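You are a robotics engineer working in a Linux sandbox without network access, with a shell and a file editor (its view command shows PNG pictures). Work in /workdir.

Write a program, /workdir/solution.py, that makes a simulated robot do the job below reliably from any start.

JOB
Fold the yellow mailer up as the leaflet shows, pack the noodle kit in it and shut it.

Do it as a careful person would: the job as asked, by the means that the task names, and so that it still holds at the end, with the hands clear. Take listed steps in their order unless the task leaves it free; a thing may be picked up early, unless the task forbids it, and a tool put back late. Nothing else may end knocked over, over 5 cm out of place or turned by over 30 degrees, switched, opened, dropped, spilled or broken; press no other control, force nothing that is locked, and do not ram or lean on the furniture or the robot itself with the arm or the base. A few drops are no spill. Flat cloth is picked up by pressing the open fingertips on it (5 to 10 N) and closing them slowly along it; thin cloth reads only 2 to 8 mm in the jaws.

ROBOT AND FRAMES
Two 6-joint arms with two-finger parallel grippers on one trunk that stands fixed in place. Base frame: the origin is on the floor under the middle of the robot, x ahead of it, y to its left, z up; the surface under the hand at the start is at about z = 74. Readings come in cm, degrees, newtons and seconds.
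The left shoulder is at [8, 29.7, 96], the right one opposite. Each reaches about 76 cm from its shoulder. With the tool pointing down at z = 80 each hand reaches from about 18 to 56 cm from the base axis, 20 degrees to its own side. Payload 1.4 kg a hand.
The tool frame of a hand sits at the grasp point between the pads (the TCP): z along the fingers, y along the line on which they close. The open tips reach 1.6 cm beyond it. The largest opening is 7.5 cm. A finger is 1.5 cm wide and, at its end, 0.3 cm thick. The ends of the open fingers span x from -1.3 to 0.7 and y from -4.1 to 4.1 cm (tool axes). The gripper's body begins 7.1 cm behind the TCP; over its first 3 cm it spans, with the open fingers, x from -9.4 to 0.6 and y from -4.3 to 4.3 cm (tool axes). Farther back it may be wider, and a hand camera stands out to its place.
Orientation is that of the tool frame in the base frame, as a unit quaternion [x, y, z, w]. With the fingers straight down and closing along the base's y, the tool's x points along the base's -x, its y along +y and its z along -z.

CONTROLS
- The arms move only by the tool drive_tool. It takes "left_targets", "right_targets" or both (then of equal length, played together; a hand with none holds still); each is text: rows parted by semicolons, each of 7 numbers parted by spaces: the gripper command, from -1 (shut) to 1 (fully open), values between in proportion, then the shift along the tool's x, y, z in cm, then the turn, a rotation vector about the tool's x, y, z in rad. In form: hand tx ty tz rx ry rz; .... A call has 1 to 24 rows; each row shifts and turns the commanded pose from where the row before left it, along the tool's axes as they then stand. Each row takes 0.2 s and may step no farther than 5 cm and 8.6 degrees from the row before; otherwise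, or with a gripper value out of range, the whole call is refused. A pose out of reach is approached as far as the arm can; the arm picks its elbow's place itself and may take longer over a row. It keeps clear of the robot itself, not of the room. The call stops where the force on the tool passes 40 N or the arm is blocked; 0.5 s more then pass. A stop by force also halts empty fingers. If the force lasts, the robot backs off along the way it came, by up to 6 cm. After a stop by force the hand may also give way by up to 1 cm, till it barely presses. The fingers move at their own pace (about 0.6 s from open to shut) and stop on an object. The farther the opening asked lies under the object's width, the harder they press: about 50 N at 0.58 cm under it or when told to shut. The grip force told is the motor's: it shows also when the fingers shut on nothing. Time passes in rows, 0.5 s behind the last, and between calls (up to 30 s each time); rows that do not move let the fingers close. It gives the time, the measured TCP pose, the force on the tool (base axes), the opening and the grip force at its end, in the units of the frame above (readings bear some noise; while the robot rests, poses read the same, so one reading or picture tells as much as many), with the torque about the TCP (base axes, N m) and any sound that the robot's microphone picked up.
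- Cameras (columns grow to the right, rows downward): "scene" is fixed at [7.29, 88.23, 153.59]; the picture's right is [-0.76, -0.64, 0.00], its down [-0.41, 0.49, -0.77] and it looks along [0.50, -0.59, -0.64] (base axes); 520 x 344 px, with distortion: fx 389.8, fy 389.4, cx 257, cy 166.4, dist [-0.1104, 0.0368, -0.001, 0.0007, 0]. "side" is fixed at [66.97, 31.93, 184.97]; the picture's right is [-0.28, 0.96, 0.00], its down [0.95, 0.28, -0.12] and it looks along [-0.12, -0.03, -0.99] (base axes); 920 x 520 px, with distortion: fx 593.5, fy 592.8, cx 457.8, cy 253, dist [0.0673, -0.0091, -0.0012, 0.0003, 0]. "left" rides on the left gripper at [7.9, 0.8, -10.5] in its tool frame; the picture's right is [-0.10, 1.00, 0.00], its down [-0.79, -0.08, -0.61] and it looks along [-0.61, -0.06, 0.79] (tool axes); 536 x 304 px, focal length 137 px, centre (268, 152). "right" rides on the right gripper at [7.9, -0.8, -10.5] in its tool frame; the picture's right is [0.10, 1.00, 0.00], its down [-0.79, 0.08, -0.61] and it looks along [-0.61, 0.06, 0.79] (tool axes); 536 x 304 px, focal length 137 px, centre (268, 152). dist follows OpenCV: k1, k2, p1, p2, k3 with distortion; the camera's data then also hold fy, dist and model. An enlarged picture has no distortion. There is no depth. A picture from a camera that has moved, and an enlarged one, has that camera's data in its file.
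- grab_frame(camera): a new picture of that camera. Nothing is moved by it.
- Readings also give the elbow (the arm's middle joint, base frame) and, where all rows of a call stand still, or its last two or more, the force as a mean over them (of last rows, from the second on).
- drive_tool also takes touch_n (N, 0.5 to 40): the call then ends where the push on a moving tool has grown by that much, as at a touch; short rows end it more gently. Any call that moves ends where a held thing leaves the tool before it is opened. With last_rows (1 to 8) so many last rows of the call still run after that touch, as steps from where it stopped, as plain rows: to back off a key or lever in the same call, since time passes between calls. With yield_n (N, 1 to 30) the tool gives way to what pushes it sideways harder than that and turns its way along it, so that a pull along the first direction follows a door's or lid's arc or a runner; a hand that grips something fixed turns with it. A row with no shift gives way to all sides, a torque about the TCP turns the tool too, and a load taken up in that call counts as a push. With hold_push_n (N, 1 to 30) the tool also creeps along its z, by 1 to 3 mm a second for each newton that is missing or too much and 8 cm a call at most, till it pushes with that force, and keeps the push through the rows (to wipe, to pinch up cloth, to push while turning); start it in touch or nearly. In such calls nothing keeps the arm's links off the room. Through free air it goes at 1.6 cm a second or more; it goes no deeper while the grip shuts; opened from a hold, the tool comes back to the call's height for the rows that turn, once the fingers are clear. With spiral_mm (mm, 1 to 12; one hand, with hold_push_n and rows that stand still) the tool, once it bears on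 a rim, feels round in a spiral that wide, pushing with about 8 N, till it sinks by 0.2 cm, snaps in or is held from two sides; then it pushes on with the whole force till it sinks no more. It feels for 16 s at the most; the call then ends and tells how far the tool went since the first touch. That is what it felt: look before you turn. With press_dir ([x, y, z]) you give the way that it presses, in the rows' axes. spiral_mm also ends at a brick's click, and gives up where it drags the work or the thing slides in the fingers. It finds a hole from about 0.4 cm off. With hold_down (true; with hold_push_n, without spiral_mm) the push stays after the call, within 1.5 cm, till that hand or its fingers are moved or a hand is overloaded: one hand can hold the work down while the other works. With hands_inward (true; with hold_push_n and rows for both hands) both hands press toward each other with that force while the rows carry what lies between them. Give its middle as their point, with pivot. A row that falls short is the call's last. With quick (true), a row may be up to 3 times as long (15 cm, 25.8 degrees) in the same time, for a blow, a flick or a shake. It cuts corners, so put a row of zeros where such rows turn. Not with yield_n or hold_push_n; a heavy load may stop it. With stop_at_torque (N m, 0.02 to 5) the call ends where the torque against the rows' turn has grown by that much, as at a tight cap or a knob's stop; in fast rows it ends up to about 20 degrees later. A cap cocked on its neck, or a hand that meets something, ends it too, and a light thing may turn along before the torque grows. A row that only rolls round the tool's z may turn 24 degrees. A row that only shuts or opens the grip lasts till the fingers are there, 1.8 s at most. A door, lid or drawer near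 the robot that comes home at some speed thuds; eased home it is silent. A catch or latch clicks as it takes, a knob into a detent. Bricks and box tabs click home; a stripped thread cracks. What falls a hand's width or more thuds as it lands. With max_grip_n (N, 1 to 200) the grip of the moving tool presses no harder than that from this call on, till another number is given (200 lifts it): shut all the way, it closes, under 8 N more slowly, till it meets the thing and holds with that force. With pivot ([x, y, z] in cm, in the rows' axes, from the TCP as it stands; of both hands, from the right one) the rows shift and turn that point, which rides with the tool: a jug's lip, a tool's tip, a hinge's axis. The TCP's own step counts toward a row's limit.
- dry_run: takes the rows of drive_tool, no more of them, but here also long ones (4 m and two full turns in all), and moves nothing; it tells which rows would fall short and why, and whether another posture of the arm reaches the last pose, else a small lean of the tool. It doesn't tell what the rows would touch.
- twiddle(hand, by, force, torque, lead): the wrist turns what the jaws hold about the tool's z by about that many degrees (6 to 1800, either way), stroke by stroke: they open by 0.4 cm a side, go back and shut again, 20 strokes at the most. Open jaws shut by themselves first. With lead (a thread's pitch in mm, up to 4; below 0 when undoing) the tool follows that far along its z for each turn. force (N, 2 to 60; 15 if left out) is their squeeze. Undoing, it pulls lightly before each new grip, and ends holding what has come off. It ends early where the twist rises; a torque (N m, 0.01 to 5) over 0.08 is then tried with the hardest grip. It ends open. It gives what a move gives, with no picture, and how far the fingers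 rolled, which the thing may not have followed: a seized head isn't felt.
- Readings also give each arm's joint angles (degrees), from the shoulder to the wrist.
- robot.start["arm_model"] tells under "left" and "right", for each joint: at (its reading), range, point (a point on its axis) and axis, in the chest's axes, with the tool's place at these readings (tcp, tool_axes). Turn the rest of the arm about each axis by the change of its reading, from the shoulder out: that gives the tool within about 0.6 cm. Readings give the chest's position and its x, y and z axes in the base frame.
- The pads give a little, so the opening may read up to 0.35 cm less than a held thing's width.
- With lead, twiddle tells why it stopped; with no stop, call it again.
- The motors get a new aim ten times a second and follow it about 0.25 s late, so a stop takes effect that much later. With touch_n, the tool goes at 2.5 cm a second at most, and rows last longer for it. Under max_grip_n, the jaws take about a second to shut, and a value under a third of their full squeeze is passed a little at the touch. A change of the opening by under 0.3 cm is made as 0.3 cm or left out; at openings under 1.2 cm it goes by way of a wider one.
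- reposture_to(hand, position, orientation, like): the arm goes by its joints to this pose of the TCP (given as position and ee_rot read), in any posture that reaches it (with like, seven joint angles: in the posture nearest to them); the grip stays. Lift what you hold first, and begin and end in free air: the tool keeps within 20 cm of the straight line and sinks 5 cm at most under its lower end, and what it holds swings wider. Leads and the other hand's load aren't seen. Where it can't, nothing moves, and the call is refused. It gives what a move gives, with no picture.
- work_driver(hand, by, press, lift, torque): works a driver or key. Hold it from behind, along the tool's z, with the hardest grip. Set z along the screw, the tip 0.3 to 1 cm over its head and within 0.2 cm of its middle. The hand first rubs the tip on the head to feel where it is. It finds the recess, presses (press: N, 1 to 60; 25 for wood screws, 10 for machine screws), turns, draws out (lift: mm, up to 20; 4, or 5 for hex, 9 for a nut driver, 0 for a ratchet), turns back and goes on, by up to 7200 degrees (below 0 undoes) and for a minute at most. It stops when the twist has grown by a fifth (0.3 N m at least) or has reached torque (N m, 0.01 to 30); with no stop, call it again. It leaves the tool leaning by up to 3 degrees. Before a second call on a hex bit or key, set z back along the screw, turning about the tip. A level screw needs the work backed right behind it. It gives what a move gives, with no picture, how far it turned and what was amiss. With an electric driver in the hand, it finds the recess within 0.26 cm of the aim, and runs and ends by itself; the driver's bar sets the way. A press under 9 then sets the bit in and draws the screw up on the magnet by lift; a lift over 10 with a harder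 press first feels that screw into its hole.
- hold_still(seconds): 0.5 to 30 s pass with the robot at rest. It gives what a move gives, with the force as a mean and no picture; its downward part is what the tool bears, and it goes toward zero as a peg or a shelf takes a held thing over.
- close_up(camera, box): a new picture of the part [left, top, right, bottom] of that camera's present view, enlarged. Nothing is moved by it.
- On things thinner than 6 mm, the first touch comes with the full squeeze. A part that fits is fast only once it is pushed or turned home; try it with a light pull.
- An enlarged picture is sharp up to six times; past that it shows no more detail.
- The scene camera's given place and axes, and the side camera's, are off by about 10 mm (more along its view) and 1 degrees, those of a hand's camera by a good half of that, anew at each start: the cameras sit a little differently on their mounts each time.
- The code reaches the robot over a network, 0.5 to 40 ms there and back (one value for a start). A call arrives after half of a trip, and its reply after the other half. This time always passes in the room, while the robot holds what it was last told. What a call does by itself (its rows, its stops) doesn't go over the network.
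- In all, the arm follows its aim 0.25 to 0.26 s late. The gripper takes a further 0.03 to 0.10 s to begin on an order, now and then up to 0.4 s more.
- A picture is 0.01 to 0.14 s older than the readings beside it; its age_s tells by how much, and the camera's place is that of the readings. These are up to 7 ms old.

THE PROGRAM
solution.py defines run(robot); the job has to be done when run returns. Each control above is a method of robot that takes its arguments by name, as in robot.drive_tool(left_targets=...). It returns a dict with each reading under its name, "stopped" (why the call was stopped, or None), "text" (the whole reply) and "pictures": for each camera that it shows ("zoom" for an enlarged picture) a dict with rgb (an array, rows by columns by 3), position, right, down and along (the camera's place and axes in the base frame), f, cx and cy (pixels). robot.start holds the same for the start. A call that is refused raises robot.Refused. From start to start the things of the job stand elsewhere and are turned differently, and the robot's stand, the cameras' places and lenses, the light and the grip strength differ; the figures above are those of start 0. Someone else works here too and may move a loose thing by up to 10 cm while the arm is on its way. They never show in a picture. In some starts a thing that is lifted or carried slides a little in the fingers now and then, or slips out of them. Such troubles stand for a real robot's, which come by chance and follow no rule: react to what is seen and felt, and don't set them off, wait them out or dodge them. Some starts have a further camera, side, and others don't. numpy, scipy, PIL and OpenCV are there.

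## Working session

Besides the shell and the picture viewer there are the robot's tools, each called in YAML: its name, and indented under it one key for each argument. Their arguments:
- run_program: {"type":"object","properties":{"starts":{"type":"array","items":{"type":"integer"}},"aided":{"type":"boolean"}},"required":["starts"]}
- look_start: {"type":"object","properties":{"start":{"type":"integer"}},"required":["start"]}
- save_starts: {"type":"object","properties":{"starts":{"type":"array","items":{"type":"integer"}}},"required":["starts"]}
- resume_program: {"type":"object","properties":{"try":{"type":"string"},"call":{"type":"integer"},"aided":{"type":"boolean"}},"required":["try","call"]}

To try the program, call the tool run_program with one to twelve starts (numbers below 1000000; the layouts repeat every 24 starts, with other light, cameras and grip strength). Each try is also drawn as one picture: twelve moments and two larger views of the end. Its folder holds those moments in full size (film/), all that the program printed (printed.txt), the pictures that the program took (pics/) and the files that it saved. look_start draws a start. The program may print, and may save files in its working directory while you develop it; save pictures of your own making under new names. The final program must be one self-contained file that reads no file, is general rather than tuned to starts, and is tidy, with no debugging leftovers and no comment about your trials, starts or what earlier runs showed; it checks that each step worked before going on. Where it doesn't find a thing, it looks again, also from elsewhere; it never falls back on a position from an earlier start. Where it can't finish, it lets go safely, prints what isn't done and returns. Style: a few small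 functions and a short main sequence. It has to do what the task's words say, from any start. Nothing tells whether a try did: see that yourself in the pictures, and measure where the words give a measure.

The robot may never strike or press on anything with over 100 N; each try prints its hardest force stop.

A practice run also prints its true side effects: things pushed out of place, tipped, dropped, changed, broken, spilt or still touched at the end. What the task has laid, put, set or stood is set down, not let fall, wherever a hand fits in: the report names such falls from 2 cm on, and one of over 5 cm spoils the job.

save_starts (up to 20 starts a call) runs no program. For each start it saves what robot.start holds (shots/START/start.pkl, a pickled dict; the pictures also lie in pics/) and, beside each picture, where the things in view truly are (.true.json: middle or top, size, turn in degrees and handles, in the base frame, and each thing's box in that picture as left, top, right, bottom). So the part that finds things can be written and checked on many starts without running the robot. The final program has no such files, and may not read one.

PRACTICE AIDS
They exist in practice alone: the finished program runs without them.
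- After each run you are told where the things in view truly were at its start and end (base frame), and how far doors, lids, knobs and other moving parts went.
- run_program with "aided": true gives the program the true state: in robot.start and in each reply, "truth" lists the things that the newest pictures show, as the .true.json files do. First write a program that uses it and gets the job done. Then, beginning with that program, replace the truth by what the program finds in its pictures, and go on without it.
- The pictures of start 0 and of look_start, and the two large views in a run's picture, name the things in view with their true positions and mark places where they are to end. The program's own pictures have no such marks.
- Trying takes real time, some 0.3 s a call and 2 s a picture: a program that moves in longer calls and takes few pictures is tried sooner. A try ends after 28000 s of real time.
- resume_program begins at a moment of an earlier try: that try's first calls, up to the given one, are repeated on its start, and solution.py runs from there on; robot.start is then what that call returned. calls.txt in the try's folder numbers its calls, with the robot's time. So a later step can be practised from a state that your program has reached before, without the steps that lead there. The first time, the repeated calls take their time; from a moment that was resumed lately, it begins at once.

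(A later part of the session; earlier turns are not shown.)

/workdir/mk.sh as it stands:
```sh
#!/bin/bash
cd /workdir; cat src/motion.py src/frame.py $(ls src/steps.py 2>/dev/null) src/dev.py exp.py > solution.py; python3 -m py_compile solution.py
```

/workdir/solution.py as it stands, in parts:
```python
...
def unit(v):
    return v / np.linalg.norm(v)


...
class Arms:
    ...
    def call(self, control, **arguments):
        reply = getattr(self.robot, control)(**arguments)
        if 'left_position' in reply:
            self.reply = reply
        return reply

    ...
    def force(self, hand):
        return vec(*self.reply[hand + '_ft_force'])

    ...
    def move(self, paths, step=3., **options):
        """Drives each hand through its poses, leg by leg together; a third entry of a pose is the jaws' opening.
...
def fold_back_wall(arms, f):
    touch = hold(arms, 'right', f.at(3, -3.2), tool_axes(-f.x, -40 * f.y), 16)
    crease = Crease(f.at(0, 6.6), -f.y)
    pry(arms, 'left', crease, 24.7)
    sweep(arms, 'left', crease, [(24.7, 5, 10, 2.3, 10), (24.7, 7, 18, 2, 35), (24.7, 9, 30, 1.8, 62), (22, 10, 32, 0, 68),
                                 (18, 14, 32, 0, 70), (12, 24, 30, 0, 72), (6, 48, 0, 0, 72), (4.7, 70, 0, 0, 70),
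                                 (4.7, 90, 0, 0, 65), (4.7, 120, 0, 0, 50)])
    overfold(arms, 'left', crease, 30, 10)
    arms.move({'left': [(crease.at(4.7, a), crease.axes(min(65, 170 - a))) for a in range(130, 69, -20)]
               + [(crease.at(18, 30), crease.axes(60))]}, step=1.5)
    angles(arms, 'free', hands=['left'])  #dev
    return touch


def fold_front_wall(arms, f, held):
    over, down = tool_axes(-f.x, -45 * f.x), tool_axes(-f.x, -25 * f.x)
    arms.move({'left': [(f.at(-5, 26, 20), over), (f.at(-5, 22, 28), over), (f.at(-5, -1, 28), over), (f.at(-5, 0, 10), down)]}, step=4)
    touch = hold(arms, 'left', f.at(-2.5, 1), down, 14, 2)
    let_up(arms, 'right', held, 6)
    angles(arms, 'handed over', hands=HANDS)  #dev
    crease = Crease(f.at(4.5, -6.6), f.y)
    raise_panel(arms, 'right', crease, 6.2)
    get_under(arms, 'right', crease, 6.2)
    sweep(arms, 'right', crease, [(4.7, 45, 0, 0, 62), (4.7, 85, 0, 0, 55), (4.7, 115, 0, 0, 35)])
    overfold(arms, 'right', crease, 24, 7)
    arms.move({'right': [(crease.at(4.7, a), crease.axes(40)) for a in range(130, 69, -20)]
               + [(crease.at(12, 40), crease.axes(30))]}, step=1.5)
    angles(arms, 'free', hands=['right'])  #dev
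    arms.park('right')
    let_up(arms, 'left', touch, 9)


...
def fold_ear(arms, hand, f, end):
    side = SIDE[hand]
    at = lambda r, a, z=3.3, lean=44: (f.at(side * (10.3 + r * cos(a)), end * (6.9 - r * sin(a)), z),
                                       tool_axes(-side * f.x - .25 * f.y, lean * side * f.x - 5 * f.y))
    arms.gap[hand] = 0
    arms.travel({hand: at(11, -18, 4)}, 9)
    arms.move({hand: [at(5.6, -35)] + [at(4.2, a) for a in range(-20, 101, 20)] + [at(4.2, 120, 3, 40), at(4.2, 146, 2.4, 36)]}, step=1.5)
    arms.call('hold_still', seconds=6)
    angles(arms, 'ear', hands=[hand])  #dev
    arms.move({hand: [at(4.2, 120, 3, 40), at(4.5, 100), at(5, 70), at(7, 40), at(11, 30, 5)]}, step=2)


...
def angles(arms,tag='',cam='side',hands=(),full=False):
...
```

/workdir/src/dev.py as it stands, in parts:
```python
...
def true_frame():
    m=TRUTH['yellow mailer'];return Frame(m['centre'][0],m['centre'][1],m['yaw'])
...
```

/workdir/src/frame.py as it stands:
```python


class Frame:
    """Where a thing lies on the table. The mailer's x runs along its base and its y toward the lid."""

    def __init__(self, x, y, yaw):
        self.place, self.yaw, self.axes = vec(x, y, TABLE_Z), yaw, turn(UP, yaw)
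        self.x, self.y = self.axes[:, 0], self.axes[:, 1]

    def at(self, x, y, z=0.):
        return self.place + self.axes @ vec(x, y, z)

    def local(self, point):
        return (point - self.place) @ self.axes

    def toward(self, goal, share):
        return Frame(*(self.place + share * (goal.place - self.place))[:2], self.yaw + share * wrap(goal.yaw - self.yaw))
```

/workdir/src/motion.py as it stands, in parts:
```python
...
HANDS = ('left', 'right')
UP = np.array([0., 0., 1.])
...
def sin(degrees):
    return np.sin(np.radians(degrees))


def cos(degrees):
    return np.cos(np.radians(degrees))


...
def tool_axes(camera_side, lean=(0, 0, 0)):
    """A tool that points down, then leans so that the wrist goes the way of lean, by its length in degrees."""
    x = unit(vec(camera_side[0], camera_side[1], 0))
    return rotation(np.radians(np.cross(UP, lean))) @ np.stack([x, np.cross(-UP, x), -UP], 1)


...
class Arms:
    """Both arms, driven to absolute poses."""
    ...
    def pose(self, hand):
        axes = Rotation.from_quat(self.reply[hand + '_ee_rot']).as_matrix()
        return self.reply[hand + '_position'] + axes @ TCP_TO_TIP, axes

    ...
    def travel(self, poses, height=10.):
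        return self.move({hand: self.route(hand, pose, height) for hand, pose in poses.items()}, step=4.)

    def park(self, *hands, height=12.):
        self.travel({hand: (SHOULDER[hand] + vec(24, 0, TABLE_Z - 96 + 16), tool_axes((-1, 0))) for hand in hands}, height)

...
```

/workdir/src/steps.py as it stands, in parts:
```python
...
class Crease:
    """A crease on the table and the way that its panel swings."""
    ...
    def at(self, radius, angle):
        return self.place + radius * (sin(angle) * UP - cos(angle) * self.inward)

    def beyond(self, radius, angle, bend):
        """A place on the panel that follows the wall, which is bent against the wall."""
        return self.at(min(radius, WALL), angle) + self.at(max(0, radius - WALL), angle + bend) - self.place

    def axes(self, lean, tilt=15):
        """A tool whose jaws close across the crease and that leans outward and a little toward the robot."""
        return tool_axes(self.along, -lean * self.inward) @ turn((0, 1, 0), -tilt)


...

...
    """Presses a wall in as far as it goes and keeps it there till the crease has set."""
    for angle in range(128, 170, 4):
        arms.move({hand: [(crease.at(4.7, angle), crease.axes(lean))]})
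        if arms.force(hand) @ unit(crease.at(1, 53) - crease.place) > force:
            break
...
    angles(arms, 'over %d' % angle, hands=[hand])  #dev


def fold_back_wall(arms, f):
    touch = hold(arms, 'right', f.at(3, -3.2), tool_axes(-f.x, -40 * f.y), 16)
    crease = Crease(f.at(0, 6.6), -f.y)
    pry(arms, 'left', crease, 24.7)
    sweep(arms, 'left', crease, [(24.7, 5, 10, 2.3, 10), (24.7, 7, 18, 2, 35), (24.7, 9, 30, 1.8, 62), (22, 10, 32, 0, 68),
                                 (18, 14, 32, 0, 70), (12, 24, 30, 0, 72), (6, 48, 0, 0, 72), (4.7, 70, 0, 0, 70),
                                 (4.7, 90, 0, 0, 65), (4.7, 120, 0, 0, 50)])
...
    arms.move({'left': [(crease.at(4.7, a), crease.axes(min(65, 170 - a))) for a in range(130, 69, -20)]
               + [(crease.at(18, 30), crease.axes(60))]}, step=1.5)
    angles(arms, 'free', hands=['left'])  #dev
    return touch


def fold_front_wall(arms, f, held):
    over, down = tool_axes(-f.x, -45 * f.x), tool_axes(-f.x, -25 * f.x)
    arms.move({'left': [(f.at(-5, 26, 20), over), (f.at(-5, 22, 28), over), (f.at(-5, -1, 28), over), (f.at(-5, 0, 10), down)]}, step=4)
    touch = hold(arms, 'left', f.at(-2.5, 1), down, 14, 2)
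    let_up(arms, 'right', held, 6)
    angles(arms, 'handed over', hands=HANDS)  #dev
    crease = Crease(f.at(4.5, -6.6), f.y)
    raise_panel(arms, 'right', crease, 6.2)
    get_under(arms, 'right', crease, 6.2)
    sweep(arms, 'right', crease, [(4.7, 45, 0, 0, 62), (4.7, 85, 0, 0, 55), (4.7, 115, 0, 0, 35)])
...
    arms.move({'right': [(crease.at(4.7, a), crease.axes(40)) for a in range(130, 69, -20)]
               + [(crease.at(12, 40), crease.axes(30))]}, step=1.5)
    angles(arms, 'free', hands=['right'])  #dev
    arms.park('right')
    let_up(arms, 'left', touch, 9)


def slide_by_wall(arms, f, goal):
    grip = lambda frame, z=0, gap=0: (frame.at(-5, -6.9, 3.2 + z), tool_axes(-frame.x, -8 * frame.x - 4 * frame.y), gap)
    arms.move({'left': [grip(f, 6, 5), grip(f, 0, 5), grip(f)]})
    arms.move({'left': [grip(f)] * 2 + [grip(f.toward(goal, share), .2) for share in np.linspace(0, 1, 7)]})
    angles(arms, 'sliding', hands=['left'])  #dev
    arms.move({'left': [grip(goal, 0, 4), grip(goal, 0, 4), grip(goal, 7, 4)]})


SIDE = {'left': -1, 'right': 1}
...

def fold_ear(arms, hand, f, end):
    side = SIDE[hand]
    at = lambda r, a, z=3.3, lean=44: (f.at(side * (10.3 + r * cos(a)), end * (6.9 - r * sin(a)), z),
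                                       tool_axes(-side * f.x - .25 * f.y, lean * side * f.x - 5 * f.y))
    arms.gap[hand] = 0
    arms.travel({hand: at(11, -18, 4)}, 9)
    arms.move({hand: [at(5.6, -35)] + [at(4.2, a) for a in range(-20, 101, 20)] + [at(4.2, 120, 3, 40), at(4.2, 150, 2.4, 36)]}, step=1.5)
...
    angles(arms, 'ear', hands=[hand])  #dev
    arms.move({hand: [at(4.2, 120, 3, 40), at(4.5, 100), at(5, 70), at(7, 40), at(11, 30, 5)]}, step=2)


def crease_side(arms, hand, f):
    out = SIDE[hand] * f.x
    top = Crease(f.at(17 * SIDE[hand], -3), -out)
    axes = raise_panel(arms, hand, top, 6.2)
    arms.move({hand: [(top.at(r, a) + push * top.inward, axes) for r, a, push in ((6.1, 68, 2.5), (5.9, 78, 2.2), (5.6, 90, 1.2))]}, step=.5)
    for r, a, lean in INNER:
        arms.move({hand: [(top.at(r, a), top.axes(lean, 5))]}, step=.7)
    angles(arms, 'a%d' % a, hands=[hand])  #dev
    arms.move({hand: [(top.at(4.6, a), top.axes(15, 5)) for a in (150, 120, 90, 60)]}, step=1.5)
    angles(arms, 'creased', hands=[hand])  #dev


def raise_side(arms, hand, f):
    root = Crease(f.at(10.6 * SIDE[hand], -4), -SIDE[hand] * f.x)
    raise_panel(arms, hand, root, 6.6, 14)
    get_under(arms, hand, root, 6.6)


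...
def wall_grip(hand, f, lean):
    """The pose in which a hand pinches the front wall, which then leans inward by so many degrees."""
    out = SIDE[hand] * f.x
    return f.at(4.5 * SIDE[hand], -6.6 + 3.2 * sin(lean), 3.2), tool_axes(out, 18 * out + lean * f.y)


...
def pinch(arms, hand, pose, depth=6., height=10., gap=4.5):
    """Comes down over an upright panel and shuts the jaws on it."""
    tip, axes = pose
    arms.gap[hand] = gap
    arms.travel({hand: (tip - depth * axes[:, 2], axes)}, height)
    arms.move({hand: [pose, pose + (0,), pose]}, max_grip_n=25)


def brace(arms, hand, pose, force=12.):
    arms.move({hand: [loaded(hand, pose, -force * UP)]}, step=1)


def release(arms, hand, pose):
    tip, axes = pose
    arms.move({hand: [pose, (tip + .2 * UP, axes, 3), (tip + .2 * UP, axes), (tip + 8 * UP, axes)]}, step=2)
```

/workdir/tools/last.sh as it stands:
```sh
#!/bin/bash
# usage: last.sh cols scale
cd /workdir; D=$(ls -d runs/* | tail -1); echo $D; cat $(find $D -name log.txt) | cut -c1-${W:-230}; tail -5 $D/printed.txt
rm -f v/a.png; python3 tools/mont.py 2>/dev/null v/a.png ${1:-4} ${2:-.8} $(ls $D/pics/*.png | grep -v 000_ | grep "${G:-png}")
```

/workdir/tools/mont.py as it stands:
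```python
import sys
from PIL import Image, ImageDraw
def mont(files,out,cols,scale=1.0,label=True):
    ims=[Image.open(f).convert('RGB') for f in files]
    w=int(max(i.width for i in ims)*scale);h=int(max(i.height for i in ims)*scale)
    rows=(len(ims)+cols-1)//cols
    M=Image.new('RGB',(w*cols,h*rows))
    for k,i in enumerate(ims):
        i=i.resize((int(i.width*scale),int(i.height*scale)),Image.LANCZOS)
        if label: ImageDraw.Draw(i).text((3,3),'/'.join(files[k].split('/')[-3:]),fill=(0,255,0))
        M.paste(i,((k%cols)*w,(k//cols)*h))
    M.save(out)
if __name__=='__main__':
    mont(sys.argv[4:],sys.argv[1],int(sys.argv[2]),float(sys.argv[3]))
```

resume_program:
  try: "runs/016_start10"
  call: 52
  aided: true

```text
start 10: the program ran to its end; ended at 278 s after 80 calls; force stops 0; side effects: kit is still touched; picture: runs/059_start10/film.png
truly, at the start (base frame, cm): yellow mailer middle [37.1, 2.7, 74.1], turned -106.0 degrees; noodle kit middle [67.0, -23.2, 75.9], turned 130.0 degrees; yellow mailer inside top [37.5, 2.6, 74.2], turned -106.0 degrees; yellow mailer right inner wall middle [31.6, -16.9, 74.1], turned to 0.0 degrees (shut 90.0, open 0.0); yellow mailer right wall top middle [32.5, -13.7, 74.1], turned to 0.0 degrees (shut 90.0, open 0.0); yellow mailer right back ear middle [42.7, -12.7, 74.1], turned to 0.0 degrees (shut 90.0, open 0.0); yellow mailer right outer wall middle [33.4, -10.5, 74.1], turned to 0.0 degrees (shut 90.0, open 0.0); yellow mailer left front ear middle [31.5, 18.1, 74.1], turned to -0.0 degrees (shut 90.0, open 0.0); yellow mailer front wall middle [27.8, 5.3, 74.1], turned to 0.0 degrees (shut 90.0, open 0.0); yellow mailer left outer wall middle [40.8, 15.9, 74.1],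 turned to 0.0 degrees (shut 90.0, open 0.0); yellow mailer left wall top middle [41.7, 19.1, 74.1], turned to 0.0 degrees (shut 90.0, open 0.0); yellow mailer right lid wing middle [52.6, -14.3, 74.1], turned to 0.0 degrees (shut 90.0, open 0.0); yellow mailer left inner wall middle [42.6, 22.3, 74.1], turned to 0.0 degrees (shut 90.0, open 0.0); yellow mailer right front ear middle [24.3, -7.5, 74.1], turned to -0.0 degrees (shut 90.0, open 0.0); yellow mailer left back ear middle [49.9, 12.9, 74.1], turned to 0.0 degrees (shut 90.0, open 0.0); yellow mailer back wall middle [46.4, 0.1, 74.1], turned to -0.0 degrees (shut 90.0, open 0.0)
truly, at the end (base frame, cm): yellow mailer middle [39.9, -0.1, 74.1], turned -10.0 degrees; noodle kit middle [67.0, -23.2, 75.9], turned 130.0 degrees; yellow mailer inside top [39.9, 0.3, 74.2], turned -10.0 degrees; yellow mailer front wall middle [38.2, -9.6, 74.1], turned to 0.3 degrees (shut 90.0, open 0.0); yellow mailer right front ear middle [51.4, -11.7, 74.1], turned to 0.2 degrees (shut 90.0, open 0.0); yellow mailer right outer wall middle [53.4, -2.4, 74.1], turned to 0.0 degrees (shut 90.0, open 0.0); yellow mailer back wall middle [41.0, 6.4, 77.2], turned to 89.9 degrees (shut 90.0, open 0.0); yellow mailer right wall top middle [56.6, -2.9, 74.1], turned to -0.0 degrees (shut 90.0, open 0.0); yellow mailer right back ear middle [54.1, 4.9, 77.0], turned to -13.0 degrees (shut 90.0, open 0.0); yellow mailer lid middle [41.0, 6.5, 86.8], turned to -0.1 degrees (shut 90.0, open 0.0); yellow mailer left front ear middle [25.1, -7.3, 74.1], turned to -0.0 degrees (shut 90.0, open 0.0); yellow mailer left outer wall middle [26.3, 2.2, 74.1], turned to 0.0 degrees (shut 90.0, open 0.0); yellow mailer right inner wall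 middle [59.9, -3.5, 74.1], turned to -0.0 degrees (shut 90.0, open 0.0); yellow mailer right lid wing middle [52.9, 4.4, 87.0], turned to 0.4 degrees (shut 90.0, open 0.0); yellow mailer tuck flap middle [40.9, 6.4, 96.1], turned to 2.8 degrees (shut 90.0, open 0.0); yellow mailer left back ear middle [28.0, 9.3, 77.0], turned to -13.0 degrees (shut 90.0, open 0.0)
truly, parts that move: yellow mailer right inner wall turns from 90 (shut) to 0 (open) degrees: 0 at the start, 0 to 0 on the way, -0 at the end; yellow mailer right wall top turns from 90 (shut) to 0 (open) degrees: 0 at the start, 0 to 0 on the way, -0 at the end; yellow mailer right back ear turns from 90 (shut) to 0 (open) degrees: 0 at the start, -27.8 to 0.3 on the way, -13 at the end; yellow mailer right outer wall turns from 90 (shut) to 0 (open) degrees: 0 at the start, 0 to 0.4 on the way, 0 at the end; yellow mailer left front ear turns from 90 (shut) to 0 (open) degrees: -0 at the start, -0 to 0.1 on the way, -0 at the end; yellow mailer front wall turns from 90 (shut) to 0 (open) degrees: 0 at the start, 0 to 0.3 on the way, 0.3 at the end; yellow mailer left outer wall turns from 90 (shut) to 0 (open) degrees: 0 at the start, 0 to 0.1 on the way, 0 at the end; yellow mailer left wall top turns from 90 (shut) to 0 (open) degrees: 0 at the start, 0 to 0 on the way, 0 at the end
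```

```bash
cd /workdir; G=scene tools/last.sh
```

```text
runs/059_start10
#1 start: M(39.8, 0.1, 74.1, -10.0, 0)  | l tip(-1.6 15.7 3.9) aim(-1.6 15.7 3.9) F(0 -1 -2) | r tip(2.6 -8.7 3.7) aim(2.6 -8.7 3.7) F(-0 0 -1)
#18 pried: L=5 TF=4  | l tip(-0.1 30.9 2.3) aim(-0.1 28.1 1.9) F(2 7 0)
#36 over 148: BW=143 L=-4 LBE=-10 RBE=-10  | l tip(0.1 3.3 2.7) aim(-0.1 2.9 2.4) F(-1 6 8)
#38 free: BW=82 L=3 RBE=-1  | l tip(0.0 22.4 9.1) aim(-0.1 22.5 8.9) F(1 0 -0)
#52 over 156: BW=146 L=-8 LBE=-19 RBE=-19 TF=3  | l tip(-0.1 2.5 3.1) aim(-0.1 2.4 2.6) F(-1 4 9)
#54 held: LBE=-22 RBE=-22  | l tip(-0.1 2.6 3.1) aim(-0.1 2.5 2.6) F(-1 4 8)
#56 free: M(39.9, -0.1, 74.1, -10.0, 0) BW=87 L=0 RBE=-10 TF=3  | l tip(-0.2 22.3 9.9) aim(-0.1 22.4 9.7) F(-1 -2 0)
#58 later: M(39.9, 0.0, 74.1, -10.0, 0) BW=87 RBE=-10 TF=3  | l tip(-0.1 22.3 9.9) aim(-0.1 22.3 9.7) F(-1 -0 0)
#73 over 160: BW=150 L=-13 LBE=-28 RBE=-28  | l tip(-0.1 2.3 2.9) aim(-0.1 2.3 2.3) F(-2 5 10)
#76 held:  | l tip(-0.1 2.4 2.9) aim(-0.1 2.4 2.3) F(-1 5 10)
#78 free: M(39.9, -0.1, 74.1, -10.0, 0) BW=90 L=-0 LBE=-13 RBE=-13 TF=3  | l tip(-0.1 22.2 9.9) aim(-0.1 22.4 9.7) F(-1 -1 0)
#80 later: M(39.9, -0.1, 74.1, -10.0, 0) BW=90 LBE=-13 RBE=-13 TF=3  | l tip(-0.1 22.2 9.9) aim(-0.1 22.4 9.7) F(-1 -0 0)
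```

```bash
cd /workdir; python3 - <<'EOF'
import re
s=open('src/steps.py').read()
old=s[s.index('def overfold'):s.index('def fold_back_wall')]
new='''def overfold(arms, hand, crease, lean, force, further=0):
    """Presses a wall in as far as it goes and keeps it there till the crease has set."""
    for angle in range(128, 170, 4):
        arms.move({hand: [(crease.at(4.7, angle), crease.axes(lean))]})
        if arms.force(hand) @ unit(crease.at(1, 53) - crease.place) > force:
            break
    arms.move({hand: [(crease.at(4.7, angle + further), crease.axes(lean))]})
    arms.call('hold_still', seconds=25)
    angles(arms, 'over %d' % angle, hands=[hand])  #dev


'''
s=s.replace(old,new).replace("overfold(arms, 'left', crease, 30, 10)","overfold(arms, 'left', crease, 26, 10, 12)").replace("overfold(arms, 'right', crease, 24, 7)","overfold(arms, 'right', crease, 24, 7, 4)")
s=s.replace("at(4.2, 146, 2.4, 36)]}, step=1.5)\n    arms.call('hold_still', seconds=6)","at(4.2, 150, 2.4, 36)]}, step=1.5)\n    arms.call('hold_still', seconds=10)")
open('src/steps.py','w').write(s)
EOF
sed -n 1,40p runs/052_start10/solution.py >/dev/null; awk '/^def main/,0' runs/052_start10/solution.py; awk '/^def main/,0' runs/057_start10/solution.py
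```

```text
def main(robot):
    global VERBOSE
    arms=Arms(robot);f=angles(arms,'start',hands=['left'])
    tip,axes=arms.pose('left');held=(tip-.4*UP,axes)
    brace(arms,'left',held);f=angles(arms,'braced',hands=['left'])
    for end in (-1,1): fold_ear(arms,'right',f,end)
    release(arms,'left',held);arms.park('left');f=angles(arms,'right ears')
    held=wall_grip('right',f,-5);pinch(arms,'right',held);brace(arms,'right',held);f=angles(arms,'braced',hands=['right'])
    for end in (-1,1): fold_ear(arms,'left',f,end)
    crease_side(arms,'left',f)
    release(arms,'right',held)
    f=angles(arms,'creased',full=True)
    pinch(arms,'right',ear_grip('right',f,-14));angles(arms,'pinched',hands=['right'])
    arms.move({'right':[ear_grip('right',f,0)]},step=.5)
    held=ear_grip('right',f,3);brace(arms,'right',held,14);f=angles(arms,'braced',hands=['right'])
    roll_over(arms,'left',f)
    angles(arms,'end');arms.call('grab_frame',camera='scene')
```

```bash
cd /workdir; python3 - <<'EOF'
s=open('src/steps.py').read()
s=s.replace("""    angles(arms, 'sliding', hands=['left'])  #dev
    arms.move({'left': [grip(goal, 0, 4), grip(goal, 0, 4), grip(goal, 7, 4)]})
""","""    angles(arms, 'sliding', hands=['left'])  #dev
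    return grip(goal)[:2]
""")
open('src/steps.py','w').write(s)
EOF
cat > exp.py <<'EOF'
def main(robot):
    arms=Arms(robot);f=angles(arms,'start',hands=HANDS,full=True)
    touch=fold_back_wall(arms,f);f=true_frame()
    fold_front_wall(arms,f,touch);f=angles(arms,'walls',full=True)
    held=slide_by_wall(arms,f,Frame(40,0,-90))
    brace(arms,'left',held);f=angles(arms,'braced',hands=['left'])
    for end in (-1,1): fold_ear(arms,'right',f,end)
    release(arms,'left',held);arms.park('left');f=angles(arms,'right ears',full=True)
    held=wall_grip('right',f,-2);pinch(arms,'right',held);brace(arms,'right',held);f=angles(arms,'braced',hands=['right'])
    for end in (-1,1): fold_ear(arms,'left',f,end)
    crease_side(arms,'left',f)
    raise_side(arms,'left',f)
    angles(arms,'end',full=True);arms.call('grab_frame',camera='scene')
EOF
./mk.sh
```

```text
(no output)
```

resume_program:
  try: "runs/016_start10"
  call: 52
  aided: true

```text
start 10: the program ran to its end; ended at 336 s after 146 calls; force stops 0; side effects: kit front is still touched; kit left roll is still touched; picture: runs/060_start10/film.png
truly, at the start (base frame, cm): yellow mailer middle [37.1, 2.7, 74.1], turned -106.0 degrees; noodle kit middle [67.0, -23.2, 75.9], turned 130.0 degrees; yellow mailer inside top [37.5, 2.6, 74.2], turned -106.0 degrees; yellow mailer right inner wall middle [31.6, -16.9, 74.1], turned to 0.0 degrees (shut 90.0, open 0.0); yellow mailer right wall top middle [32.5, -13.7, 74.1], turned to 0.0 degrees (shut 90.0, open 0.0); yellow mailer right back ear middle [42.7, -12.7, 74.1], turned to 0.0 degrees (shut 90.0, open 0.0); yellow mailer right outer wall middle [33.4, -10.5, 74.1], turned to 0.0 degrees (shut 90.0, open 0.0); yellow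 mailer left front ear middle [31.5, 18.1, 74.1], turned to -0.0 degrees (shut 90.0, open 0.0); yellow mailer front wall middle [27.8, 5.3, 74.1], turned to 0.0 degrees (shut 90.0, open 0.0); yellow mailer left outer wall middle [40.8, 15.9, 74.1], turned to 0.0 degrees (shut 90.0, open 0.0); yellow mailer left wall top middle [41.7, 19.1, 74.1], turned to 0.0 degrees (shut 90.0, open 0.0); yellow mailer right lid wing middle [52.6, -14.3, 74.1], turned to 0.0 degrees (shut 90.0, open 0.0); yellow mailer left inner wall middle [42.6, 22.3, 74.1], turned to 0.0 degrees (shut 90.0, open 0.0); yellow mailer right front ear middle [24.3, -7.5, 74.1], turned to -0.0 degrees (shut 90.0, open 0.0); yellow mailer left back ear middle [49.9, 12.9, 74.1], turned to 0.0 degrees (shut 90.0, open 0.0); yellow mailer back wall middle [46.4, 0.1, 74.1], turned to -0.0 degrees (shut 90.0, open 0.0)
truly, at the end (base frame, cm): yellow mailer middle [41.4, 0.8, 74.1], turned -94.0 degrees; noodle kit middle [67.0, -23.2, 75.9], turned 130.0 degrees; yellow mailer inside top [41.8, 0.8, 74.2], turned -94.0 degrees; yellow mailer left outer wall middle [42.2, 14.2, 75.5], turned to 27.4 degrees (shut 90.0, open 0.0); yellow mailer right front ear middle [37.0, -9.4, 77.0], turned to 87.5 degrees (shut 90.0, open 0.0); yellow mailer left front ear middle [38.4, 11.4, 77.0], turned to 91.0 degrees (shut 90.0, open 0.0); yellow mailer left inner wall middle [42.4, 16.4, 80.1], turned to 80.3 degrees (shut 90.0, open 0.0); yellow mailer front wall middle [34.8, 1.3, 77.2], turned to 90.4 degrees (shut 90.0, open 0.0); yellow mailer right outer wall middle [40.4, -12.8, 74.1], turned to 0.3 degrees (shut 90.0, open 0.0); yellow mailer right wall top middle [40.2, -16.1, 74.1], turned to -0.0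 degrees (shut 90.0, open 0.0); yellow mailer left back ear middle [51.0, 12.8, 76.9], turned to -40.7 degrees (shut 90.0, open 0.0); yellow mailer back wall middle [48.2, 0.4, 77.2], turned to 84.6 degrees (shut 90.0, open 0.0); yellow mailer right inner wall middle [40.0, -19.4, 74.2], turned to -0.0 degrees (shut 90.0, open 0.0); yellow mailer right back ear middle [49.3, -12.3, 76.9], turned to -40.7 degrees (shut 90.0, open 0.0); yellow mailer left lid wing middle [51.5, 12.3, 86.7], turned to -1.2 degrees (shut 90.0, open 0.0); yellow mailer right lid wing middle [49.9, -11.9, 86.7], turned to -1.2 degrees (shut 90.0, open 0.0)
truly, parts that move: yellow mailer right inner wall turns from 90 (shut) to 0 (open) degrees: 0 at the start, 0 to 0 on the way, -0 at the end; yellow mailer right wall top turns from 90 (shut) to 0 (open) degrees: 0 at the start, 0 to 0 on the way, -0 at the end; yellow mailer right back ear turns from 90 (shut) to 0 (open) degrees: 0 at the start, -73.4 to 0.3 on the way, -40.7 at the end; yellow mailer right outer wall turns from 90 (shut) to 0 (open) degrees: 0 at the start, 0 to 0.9 on the way, 0.3 at the end; yellow mailer left front ear turns from 90 (shut) to 0 (open) degrees: -0 at the start, -20 to 153.5 on the way, 91 at the end; yellow mailer front wall turns from 90 (shut) to 0 (open) degrees: 0 at the start, 0 to 146.5 on the way, 90.4 at the end; yellow mailer left outer wall turns from 90 (shut) to 0 (open) degrees: 0 at the start, -0.1 to 58.1 on the way, 27.4 at the end; yellow mailer left wall top turns from 90 (shut) to 0 (open) degrees: 0 at the start, 0 to 10.5 on the way, 0.4 at the end
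```

```bash
cd /workdir; G=scene tools/last.sh
```

```text
runs/060_start10
#1 start: M(39.8, 0.1, 74.1, -10.0, 0)  | l tip(-1.6 15.7 3.9) aim(-1.6 15.7 3.9) F(0 -1 -2) | r tip(2.6 -8.7 3.7) aim(2.6 -8.7 3.7) F(-0 0 -1)
#18 pried: L=5 TF=4  | l tip(-0.3 30.9 2.2) aim(-0.1 28.1 1.9) F(-0 8 -0)
#38 over 152: M(39.8, -0.2, 74.1, -9.0, 0) BW=162 L=-30 LBE=-73 RBE=-73 RLW=-2 TF=-1  | l tip(0.2 2.8 1.8) aim(-0.0 2.5 1.1) F(-0 8 17)
#40 free: BW=98 L=-10 LBE=-42 RBE=-42  | l tip(0.3 22.6 9.0) aim(0.3 22.6 8.9) F(0 -0 -0)
#48 handed over: BW=95  | l tip(-2.9 1.1 0.6) aim(-4.6 2.1 -0.7) F(-2 -0 21) | r tip(2.7 -3.2 6.8) aim(2.9 -3.0 6.7) F(2 -0 -0)
#59 pried: FW=18  | r tip(4.3 -11.5 1.9) aim(4.4 -9.4 1.8) F(1 -5 -2)
#61 raised: FW=57  | r tip(4.4 -9.1 5.2) aim(4.4 -6.9 5.1) F(-1 -6 4)
#63 under: FW=25  | r tip(4.2 -10.9 1.6) aim(4.4 -10.9 1.3) F(1 -1 1)
#74 over 144: FW=146 LFE=-20 RFE=-20  | r tip(4.5 -3.1 2.6) aim(4.4 -2.3 2.3) F(-0 -5 6)
#76 free: FW=87 LFE=-8 RFE=-8  | r tip(4.4 -15.2 7.6) aim(4.4 -15.5 7.6) F(1 -0 -0)
#79 walls: M(39.9, 0.0, 74.1, -9.0, 0) BW=95 FW=87 L=-10 LBE=-42 LFE=-8 RBE=-42 RFE=-8 
#82 sliding: M(41.1, 1.2, 74.3, -91.0, 1) BW=92  | l tip(-3.2 -7.6 3.6) aim(-3.7 -8.1 3.4) F(1 2 2) w0.12
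#84 braced: M(41.0, 1.2, 74.1, -91.0, 0)  | l tip(-3.2 -7.8 3.2) aim(-4.1 -8.9 2.3) F(1 -1 16) w0.12
#88 ear: RFE=147  | r tip(6.7 -4.6 2.5) aim(6.7 -4.8 2.4) F(1 1 -0)
#93 ear: M(41.0, 1.2, 74.3, -91.0, 2) BW=75 RFE=88 RLW=-4  | r tip(6.5 4.7 2.8) aim(6.7 4.8 2.4) F(1 -1 0)
#97 right ears: M(41.0, 1.2, 74.1, -91.0, 0) BW=84 FW=87 L=-12 LFE=-8 RBE=-41 RFE=88 RLW=-1 
#102 braced: M(41.3, 0.9, 74.1, -94.0, 0) FW=90  | r tip(4.8 -7.0 3.2) aim(5.7 -7.8 2.1) F(0 -0 24) w0.15
#106 ear: M(41.3, 1.0, 74.1, -93.0, 0) LBE=-38 LFE=154  | l tip(-6.8 -4.5 2.7) aim(-6.6 -4.7 2.4) F(-1 1 1)
#111 ear: M(41.4, 0.9, 74.3, -94.0, 2) BW=78 L=-13 LBE=-41 LFE=91 LLW=-8  | l tip(-6.8 4.7 2.5) aim(-6.7 4.7 2.4) F(-1 -2 1)
#122 pried: M(41.4, 0.9, 74.1, -94.0, 0) BW=84 LIW=11 LWT=10  | l tip(-22.3 -3.3 2.0) aim(-19.7 -3.1 1.8) F(-8 1 1)
#124 raised: LIW=48 LLW=-1 LWT=8  | l tip(-20.0 -3.2 5.1) aim(-17.6 -3.0 5.1) F(-7 1 8)
#130 a162: LIW=156 LWT=10  | l tip(-13.1 -3.0 1.3) aim(-13.0 -3.0 1.2) F(0 1 2)
#132 creased: LIW=80 LWT=1  | l tip(-19.6 -3.1 4.0) aim(-19.4 -3.0 3.8) F(-0 -0 0)
#140 pried: LIW=99 LOW=21 LWT=4  | l tip(-15.7 -4.3 2.5) aim(-13.7 -4.1 2.4) F(-5 2 -0)
#142 raised: LIW=81 LOW=58 LWT=0  | l tip(-13.1 -4.2 5.8) aim(-10.9 -4.0 6.0) F(-6 -2 6)
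#144 under: LOW=27  | l tip(-14.8 -4.2 1.8) aim(-14.7 -4.1 1.9) F(-1 1 -1)
#145 end: M(41.4, 0.8, 74.1, -94.0, 0) BW=85 FW=90 LBE=-41 LFE=91 LIW=80 LOW=27 RBE=-41 RFE=88 
```

```bash
cd /workdir; python3 - <<'EOF'
s=open('src/steps.py').read()
s=s.replace("overfold(arms, 'left', crease, 26, 10, 12)","overfold(arms, 'left', crease, 26, 10, 4)").replace("overfold(arms, 'right', crease, 24, 7, 4)","overfold(arms, 'right', crease, 24, 9, 4)")
s=s.replace("arms.travel({hand: at(11, -18, 4)}, 9)\n    arms.move({hand: [at(5.6, -35)] + [at(4.2, a) for a in range(-20, 101, 20)]","arms.travel({hand: at(11, -25, 4)}, 9)\n    arms.move({hand: [at(7.5, -45), at(5, -48)] + [at(4.2, a) for a in range(-20, 101, 20)]")
s=s.replace("def crease_side",'''def stand_lid(arms, hand, f):
    """Pushes the lid forward by its wing, so that the back wall stands upright on its ears."""
    side = SIDE[hand]
    axes = Crease(f.place, -side * f.x).axes(65, 25)
    at = lambda x, y: (f.at(side * x, y, 13), axes)
    arms.travel({hand: at(20, 11)}, 13)
    arms.move({hand: [at(17, 14.5), at(12, 14.5), at(12, 4), at(12, 8), at(20, 6)]}, step=2)
    angles(arms, 'stood', hands=[hand])  #dev


def crease_side''')
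open('src/steps.py','w').write(s)
EOF
sed -i 's/^    crease_side(arms,.left.,f)/    stand_lid(arms,"left",f)\n&/' exp.py; ./mk.sh; cat exp.py
```

```text
def main(robot):
    arms=Arms(robot);f=angles(arms,'start',hands=HANDS,full=True)
    touch=fold_back_wall(arms,f);f=true_frame()
    fold_front_wall(arms,f,touch);f=angles(arms,'walls',full=True)
    held=slide_by_wall(arms,f,Frame(40,0,-90))
    brace(arms,'left',held);f=angles(arms,'braced',hands=['left'])
    for end in (-1,1): fold_ear(arms,'right',f,end)
    release(arms,'left',held);arms.park('left');f=angles(arms,'right ears',full=True)
    held=wall_grip('right',f,-2);pinch(arms,'right',held);brace(arms,'right',held);f=angles(arms,'braced',hands=['right'])
    for end in (-1,1): fold_ear(arms,'left',f,end)
    stand_lid(arms,"left",f)
    crease_side(arms,'left',f)
    raise_side(arms,'left',f)
    angles(arms,'end',full=True);arms.call('grab_frame',camera='scene')
```

resume_program:
  try: "runs/016_start10"
  call: 52
  aided: true

```text
start 10: the program ran to its end; ended at 345 s after 150 calls; force stops 0; side effects: kit front is still touched; kit left roll is still touched; picture: runs/061_start10/film.png
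truly, at the start (base frame, cm): yellow mailer middle [37.1, 2.7, 74.1], turned -106.0 degrees; noodle kit middle [67.0, -23.2, 75.9], turned 130.0 degrees; yellow mailer inside top [37.5, 2.6, 74.2], turned -106.0 degrees; yellow mailer right inner wall middle [31.6, -16.9, 74.1], turned to 0.0 degrees (shut 90.0, open 0.0); yellow mailer right wall top middle [32.5, -13.7, 74.1], turned to 0.0 degrees (shut 90.0, open 0.0); yellow mailer right back ear middle [42.7, -12.7, 74.1], turned to 0.0 degrees (shut 90.0, open 0.0); yellow mailer right outer wall middle [33.4, -10.5, 74.1], turned to 0.0 degrees (shut 90.0, open 0.0); yellow mailer left front ear middle [31.5, 18.1, 74.1], turned to -0.0 degrees (shut 90.0, open 0.0); yellow mailer front wall middle [27.8, 5.3, 74.1], turned to 0.0 degrees (shut 90.0, open 0.0); yellow mailer left outer wall middle [40.8, 15.9, 74.1], turned to 0.0 degrees (shut 90.0, open 0.0); yellow mailer left wall top middle [41.7, 19.1, 74.1], turned to 0.0 degrees (shut 90.0, open 0.0); yellow mailer right lid wing middle [52.6, -14.3, 74.1], turned to 0.0 degrees (shut 90.0, open 0.0); yellow mailer left inner wall middle [42.6, 22.3, 74.1], turned to 0.0 degrees (shut 90.0, open 0.0); yellow mailer right front ear middle [24.3, -7.5, 74.1], turned to -0.0 degrees (shut 90.0, open 0.0); yellow mailer left back ear middle [49.9, 12.9, 74.1], turned to 0.0 degrees (shut 90.0, open 0.0); yellow mailer back wall middle [46.4, 0.1, 74.1], turned to -0.0 degrees (shut 90.0, open 0.0)
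truly, at the end (base frame, cm): yellow mailer middle [39.6, 4.7, 74.1], turned -96.0 degrees; noodle kit middle [67.0, -23.2, 75.9], turned 130.0 degrees; yellow mailer inside top [40.0, 4.7, 74.2], turned -96.0 degrees; yellow mailer right front ear middle [34.9, -5.6, 77.0], turned to 82.9 degrees (shut 90.0, open 0.0); yellow mailer left outer wall middle [40.9, 18.0, 75.6], turned to 27.5 degrees (shut 90.0, open 0.0); yellow mailer left inner wall middle [41.1, 20.2, 80.1], turned to 79.9 degrees (shut 90.0, open 0.0); yellow mailer left front ear middle [37.0, 15.3, 77.0], turned to 90.9 degrees (shut 90.0, open 0.0); yellow mailer front wall middle [33.0, 5.4, 77.2], turned to 90.4 degrees (shut 90.0, open 0.0); yellow mailer right outer wall middle [38.2, -8.9, 74.1], turned to 0.1 degrees (shut 90.0, open 0.0); yellow mailer left back ear middle [44.4, 14.7, 77.2], turned to 88.5 degrees (shut 90.0, open 0.0); yellow mailer right wall top middle [37.8, -12.2, 74.1], turned to 0.9 degrees (shut 90.0, open 0.0); yellow mailer right inner wall middle [37.5, -15.5, 74.2], turned to -0.0 degrees (shut 90.0, open 0.0); yellow mailer right back ear middle [44.8, -9.2, 77.1], turned to 2.8 degrees (shut 90.0, open 0.0); yellow mailer left lid wing middle [47.5, 16.1, 87.1], turned to 5.2 degrees (shut 90.0, open 0.0); yellow mailer back wall middle [46.3, 4.0, 77.2], turned to 87.3 degrees (shut 90.0, open 0.0); yellow mailer right lid wing middle [45.2, -8.0, 87.1], turned to 1.2 degrees (shut 90.0, open 0.0)
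truly, parts that move: yellow mailer right inner wall turns from 90 (shut) to 0 (open) degrees: 0 at the start, 0 to 0 on the way, -0 at the end; yellow mailer right wall top turns from 90 (shut) to 0 (open) degrees: 0 at the start, 0 to 1.7 on the way, 0.9 at the end; yellow mailer right back ear turns from 90 (shut) to 0 (open) degrees: 0 at the start, -21.3 to 15.7 on the way, 2.8 at the end; yellow mailer right outer wall turns from 90 (shut) to 0 (open) degrees: 0 at the start, -0.7 to 1 on the way, 0.1 at the end; yellow mailer left front ear turns from 90 (shut) to 0 (open) degrees: -0 at the start, -63.8 to 153 on the way, 90.9 at the end; yellow mailer front wall turns from 90 (shut) to 0 (open) degrees: 0 at the start, 0 to 159 on the way, 90.4 at the end; yellow mailer left outer wall turns from 90 (shut) to 0 (open) degrees: 0 at the start, -0.2 to 59 on the way, 27.5 at the end; yellow mailer left wall top turns from 90 (shut) to 0 (open) degrees: 0 at the start, 0 to 10.8 on the way, 0.1 at the end
```

```bash
cd /workdir; G=scene tools/last.sh
```

```text
runs/061_start10
#1 start: M(39.8, 0.1, 74.1, -10.0, 0)  | l tip(-1.6 15.7 3.9) aim(-1.6 15.7 3.9) F(0 -1 -2) | r tip(2.6 -8.7 3.7) aim(2.6 -8.7 3.7) F(-0 0 -1)
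#18 pried: L=6 TF=5  | l tip(-0.3 30.9 2.3) aim(-0.1 28.0 1.9) F(-1 8 -0)
#37 over 148: BW=147 L=-8 LBE=-21 RBE=-21 TF=0  | l tip(0.3 3.1 2.5) aim(-0.0 2.8 2.1) F(-0 5 11)
#39 free: BW=86 L=0 LBE=-9 RBE=-9  | l tip(0.0 22.5 9.1) aim(-0.0 22.5 8.9) F(-1 -0 -0)
#47 handed over:  | l tip(-2.7 1.1 0.7) aim(-4.7 2.1 -0.7) F(-1 -1 19) | r tip(3.0 -3.3 6.7) aim(3.0 -3.1 6.7) F(1 -0 -0)
#58 pried: M(39.9, 0.0, 74.1, -9.0, 0) FW=19  | r tip(4.1 -11.4 1.9) aim(4.2 -9.4 1.9) F(1 -6 -2)
#60 raised: FW=58  | r tip(4.2 -8.9 5.3) aim(4.3 -6.8 5.1) F(0 -6 5)
#62 under: FW=26  | r tip(4.1 -10.7 1.5) aim(4.2 -10.8 1.3) F(-1 0 1)
#75 over 152: FW=159 LFE=-64 RFE=-64  | r tip(4.5 -2.7 2.0) aim(4.4 -2.1 1.8) F(1 -4 7)
#77 free: FW=95 LFE=-36 RFE=-36  | r tip(4.1 -15.2 7.8) aim(4.2 -15.5 7.6) F(1 1 -0)
#80 walls: M(39.9, 0.2, 74.1, -9.0, 0) BW=86 FW=95 LBE=-9 LFE=-36 RBE=-9 RFE=-36 
#83 sliding: M(40.8, 1.1, 74.3, -91.0, 1) BW=82 FW=86 RFE=-28  | l tip(-3.4 -7.5 3.6) aim(-3.8 -7.8 3.4) F(0 -0 0) w0.12
#85 braced: M(40.8, 1.2, 74.1, -91.0, 0)  | l tip(-3.2 -7.8 3.1) aim(-4.1 -8.7 2.3) F(-1 -1 17) w0.12
#89 ear: RFE=146  | r tip(6.9 -4.6 2.3) aim(6.7 -4.8 2.4) F(1 1 -0)
#94 ear: M(39.5, 4.0, 74.1, -87.0, 0) BW=98 FW=89 L=2 RBE=15 RFE=87 RLW=4 RWT=2  | r tip(9.5 6.1 4.0) aim(9.8 5.5 2.4) F(9 1 7)
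#98 right ears: M(38.9, 3.0, 74.1, -93.0, 0) BW=85 L=-0 LFE=-36 RBE=3 RFE=87 RLW=1 
#103 braced: M(39.5, 5.0, 74.1, -96.0, 0) BW=80 RFE=83  | r tip(7.0 -7.1 2.9) aim(8.2 -7.7 2.1) F(1 -0 18) w0.14
#107 ear: LFE=153  | l tip(-7.0 -4.5 2.5) aim(-6.9 -4.9 2.4) F(-1 1 -2)
#112 ear: BW=75 LBE=149 LFE=91  | l tip(-6.8 4.7 2.7) aim(-6.9 4.7 2.4) F(-1 -1 1)
#116 stood: BW=88 LBE=89 LLW=5  | l tip(-20.1 6.0 13.1) aim(-20.2 5.9 13.0) F(1 -1 1)
#126 pried: LIW=11 LWT=10  | l tip(-22.5 -3.1 2.0) aim(-19.9 -3.1 1.9) F(-7 1 0)
#128 raised: M(39.6, 4.7, 74.1, -96.0, 0) LIW=51 LWT=8  | l tip(-20.1 -3.0 5.2) aim(-17.9 -3.1 5.1) F(-6 1 8)
#134 a162: LIW=156 LWT=9  | l tip(-13.3 -3.2 1.3) aim(-13.3 -3.1 1.2) F(-0 -0 2)
#136 creased: LIW=79 LWT=1  | l tip(-19.8 -3.1 3.8) aim(-19.6 -3.1 3.8) F(1 -1 1)
#144 pried: LIW=99 LOW=21 LWT=4  | l tip(-16.0 -4.3 2.4) aim(-14.0 -4.1 2.4) F(-5 1 0)
#146 raised: LIW=81 LOW=59 LWT=0  | l tip(-13.2 -4.3 5.8) aim(-11.2 -4.1 6.0) F(-8 -1 8)
#148 under: LOW=28  | l tip(-15.0 -4.3 1.7) aim(-14.9 -4.1 1.9) F(-1 1 -2)
#149 end: M(39.6, 4.7, 74.1, -96.0, 0) BW=87 FW=90 LBE=88 LFE=91 LIW=80 LLW=5 LOW=28 RBE=3 RFE=83 
```

```bash
cd /workdir; python3 - <<'EOF'
s=open('src/steps.py').read()
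old=s[s.index('def overfold'):s.index('def fold_back_wall')]
new='''def overfold(arms, hand, crease, lean):
    """Presses a wall far in and keeps it there till the crease has set."""
    for angle in range(134, 165, 3):
        arms.move({hand: [(crease.at(4.7, angle), crease.axes(lean))]})
        if crease.angle(arms.pose(hand)[0]) > 143:
            break
    arms.call('hold_still', seconds=25)
    angles(arms, 'over %d' % angle, hands=[hand])  #dev


'''
s=s.replace(old,new).replace("crease, 26, 10, 4)","crease, 26)").replace("crease, 24, 9, 4)","crease, 24)")
s=s.replace("    def beyond(self",'''    def angle(self, point):
        return np.degrees(np.arctan2((point - self.place)[2], (self.place - point) @ self.inward))

    def beyond(self''')
old=s[s.index('def fold_ear'):s.index('def stand_lid')]
new='''def fold_ear(arms, hand, f, end):
    side = SIDE[hand]
    tilt = 10 if end > 0 else 5
    at = lambda r, a, z=3.3, lean=44: (f.at(side * (10.3 + r * cos(a)), end * (6.9 - r * sin(a)), z),
                                       tool_axes(-side * f.x - tilt / 25 * f.y, lean * side * f.x - tilt * f.y))
    arms.gap[hand] = 0
    arms.travel({hand: at(11, -22, 4.5, 50)}, 9)
    arms.move({hand: [at(8, -35, 4.1, 50), at(5.4, -42, 4.1, 50)] + [at(4.4, a, 4, 50) for a in (-20, 0, 20)]
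               + [at(4.2, a) for a in range(40, 101, 20)] + [at(4.2, 120, 3, 40), at(4.2, 150, 2.4, 36)]}, step=1.5)
    arms.call('hold_still', seconds=10)
    angles(arms, 'ear', hands=[hand])  #dev
    arms.move({hand: [at(4.2, 120, 3, 40), at(4.5, 100), at(5, 70), at(7, 40), at(11, 30, 5)]}, step=2)


'''
s=s.replace(old,new)
open('src/steps.py','w').write(s)
EOF
cat > exp.py <<'EOF'
def main(robot):
    arms=Arms(robot);f=angles(arms,'start',hands=HANDS,full=True)
    tip,axes=arms.pose('left');held=(tip+.3*UP,axes)
    for end in (-1,1): fold_ear(arms,'right',f,end)
    release(arms,'left',held);arms.park('left');f=angles(arms,'right ears',full=True)
    held=wall_grip('right',f,-2);pinch(arms,'right',held);brace(arms,'right',held);f=angles(arms,'braced',hands=['right'])
    for end in (-1,1): fold_ear(arms,'left',f,end)
    stand_lid(arms,"left",f)
    crease_side(arms,'left',f)
    raise_side(arms,'left',f)
    angles(arms,'end',full=True);arms.call('grab_frame',camera='scene')
EOF
./mk.sh; sed -n 132,140p runs/061_start10/calls.txt | cut -c1-150
```

```text
132 190.8 s grab_frame
133 193.5 s drive_tool
134 197.1 s drive_tool
135 197.1 s grab_frame
136 198.1 s drive_tool
137 198.1 s grab_frame
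138 202.4 s drive_tool
139 206.4 s drive_tool
140 216.9 s hold_still
```

resume_program:
  try: "runs/061_start10"
  call: 137
  aided: true

```text
start 10: the program ran to its end; ended at 345 s after 64 calls; force stops 0; side effects: kit front is still touched; picture: runs/062_start10/film.png
truly, at the start (base frame, cm): yellow mailer middle [37.1, 2.7, 74.1], turned -106.0 degrees; noodle kit middle [67.0, -23.2, 75.9], turned 130.0 degrees; yellow mailer inside top [37.5, 2.6, 74.2], turned -106.0 degrees; yellow mailer right inner wall middle [31.6, -16.9, 74.1], turned to 0.0 degrees (shut 90.0, open 0.0); yellow mailer right wall top middle [32.5, -13.7, 74.1], turned to 0.0 degrees (shut 90.0, open 0.0); yellow mailer right back ear middle [42.7, -12.7, 74.1], turned to 0.0 degrees (shut 90.0, open 0.0); yellow mailer right outer wall middle [33.4, -10.5, 74.1], turned to 0.0 degrees (shut 90.0, open 0.0); yellow mailer left front ear middle [31.5, 18.1, 74.1], turned to -0.0 degrees (shut 90.0, open 0.0); yellow mailer front wall middle [27.8, 5.3, 74.1], turned to 0.0 degrees (shut 90.0, open 0.0); yellow mailer left outer wall middle [40.8, 15.9, 74.1], turned to 0.0 degrees (shut 90.0, open 0.0); yellow mailer left wall top middle [41.7, 19.1, 74.1], turned to 0.0 degrees (shut 90.0, open 0.0); yellow mailer right lid wing middle [52.6, -14.3, 74.1], turned to 0.0 degrees (shut 90.0, open 0.0); yellow mailer left inner wall middle [42.6, 22.3, 74.1], turned to 0.0 degrees (shut 90.0, open 0.0); yellow mailer right front ear middle [24.3, -7.5, 74.1], turned to -0.0 degrees (shut 90.0, open 0.0); yellow mailer left back ear middle [49.9, 12.9, 74.1], turned to 0.0 degrees (shut 90.0, open 0.0); yellow mailer back wall middle [46.4, 0.1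, 74.1], turned to -0.0 degrees (shut 90.0, open 0.0)
truly, at the end (base frame, cm): yellow mailer middle [38.5, -0.4, 74.1], turned -98.0 degrees; noodle kit middle [67.0, -23.2, 75.9], turned 130.0 degrees; yellow mailer inside top [38.9, -0.4, 74.2], turned -98.0 degrees; yellow mailer right front ear middle [33.4, -10.3, 77.0], turned to 85.0 degrees (shut 90.0, open 0.0); yellow mailer left inner wall middle [41.3, 19.3, 75.7], turned to 29.5 degrees (shut 90.0, open 0.0); yellow mailer left wall top middle [40.9, 16.5, 74.1], turned to 0.8 degrees (shut 90.0, open 0.0); yellow mailer front wall middle [32.0, 0.6, 77.2], turned to 91.5 degrees (shut 90.0, open 0.0); yellow mailer right outer wall middle [36.5, -13.9, 74.1], turned to 0.1 degrees (shut 90.0, open 0.0); yellow mailer left outer wall middle [40.4, 13.2, 74.1], turned to 0.0 degrees (shut 90.0, open 0.0); yellow mailer right wall top middle [36.0, -17.2, 74.1], turned to 0.8 degrees (shut 90.0, open 0.0); yellow mailer left front ear middle [36.4, 10.3, 77.0], turned to 91.2 degrees (shut 90.0, open 0.0); yellow mailer right inner wall middle [35.5, -20.5, 74.2], turned to -0.0 degrees (shut 90.0, open 0.0); yellow mailer right back ear middle [43.2, -14.5, 77.1], turned to 0.3 degrees (shut 90.0, open 0.0); yellow mailer left back ear middle [43.8, 9.7, 77.2], turned to 83.4 degrees (shut 90.0, open 0.0); yellow mailer back wall middle [45.1, -1.3, 77.2], turned to 87.2 degrees (shut 90.0, open 0.0); yellow mailer right lid wing middle [43.6, -13.4, 87.0], turned to 0.0 degrees (shut 90.0, open 0.0)
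truly, parts that move: yellow mailer right inner wall turns from 90 (shut) to 0 (open) degrees: 0 at the start, 0 to 0 on the way, -0 at the end; yellow mailer right wall top turns from 90 (shut) to 0 (open) degrees: 0 at the start, 0 to 2.3 on the way, 0.8 at the end; yellow mailer right back ear turns from 90 (shut) to 0 (open) degrees: 0 at the start, -21.3 to 11.3 on the way, 0.3 at the end; yellow mailer right outer wall turns from 90 (shut) to 0 (open) degrees: 0 at the start, -2.7 to 1 on the way, 0.1 at the end; yellow mailer left front ear turns from 90 (shut) to 0 (open) degrees: -0 at the start, -63.8 to 155.1 on the way, 91.2 at the end; yellow mailer front wall turns from 90 (shut) to 0 (open) degrees: 0 at the start, 0 to 159 on the way, 91.5 at the end; yellow mailer left outer wall turns from 90 (shut) to 0 (open) degrees: 0 at the start, -0.2 to 11.6 on the way, 0 at the end; yellow mailer left wall top turns from 90 (shut) to 0 (open) degrees: 0 at the start, -5.7 to 11.5 on the way, 0.8 at the end
```

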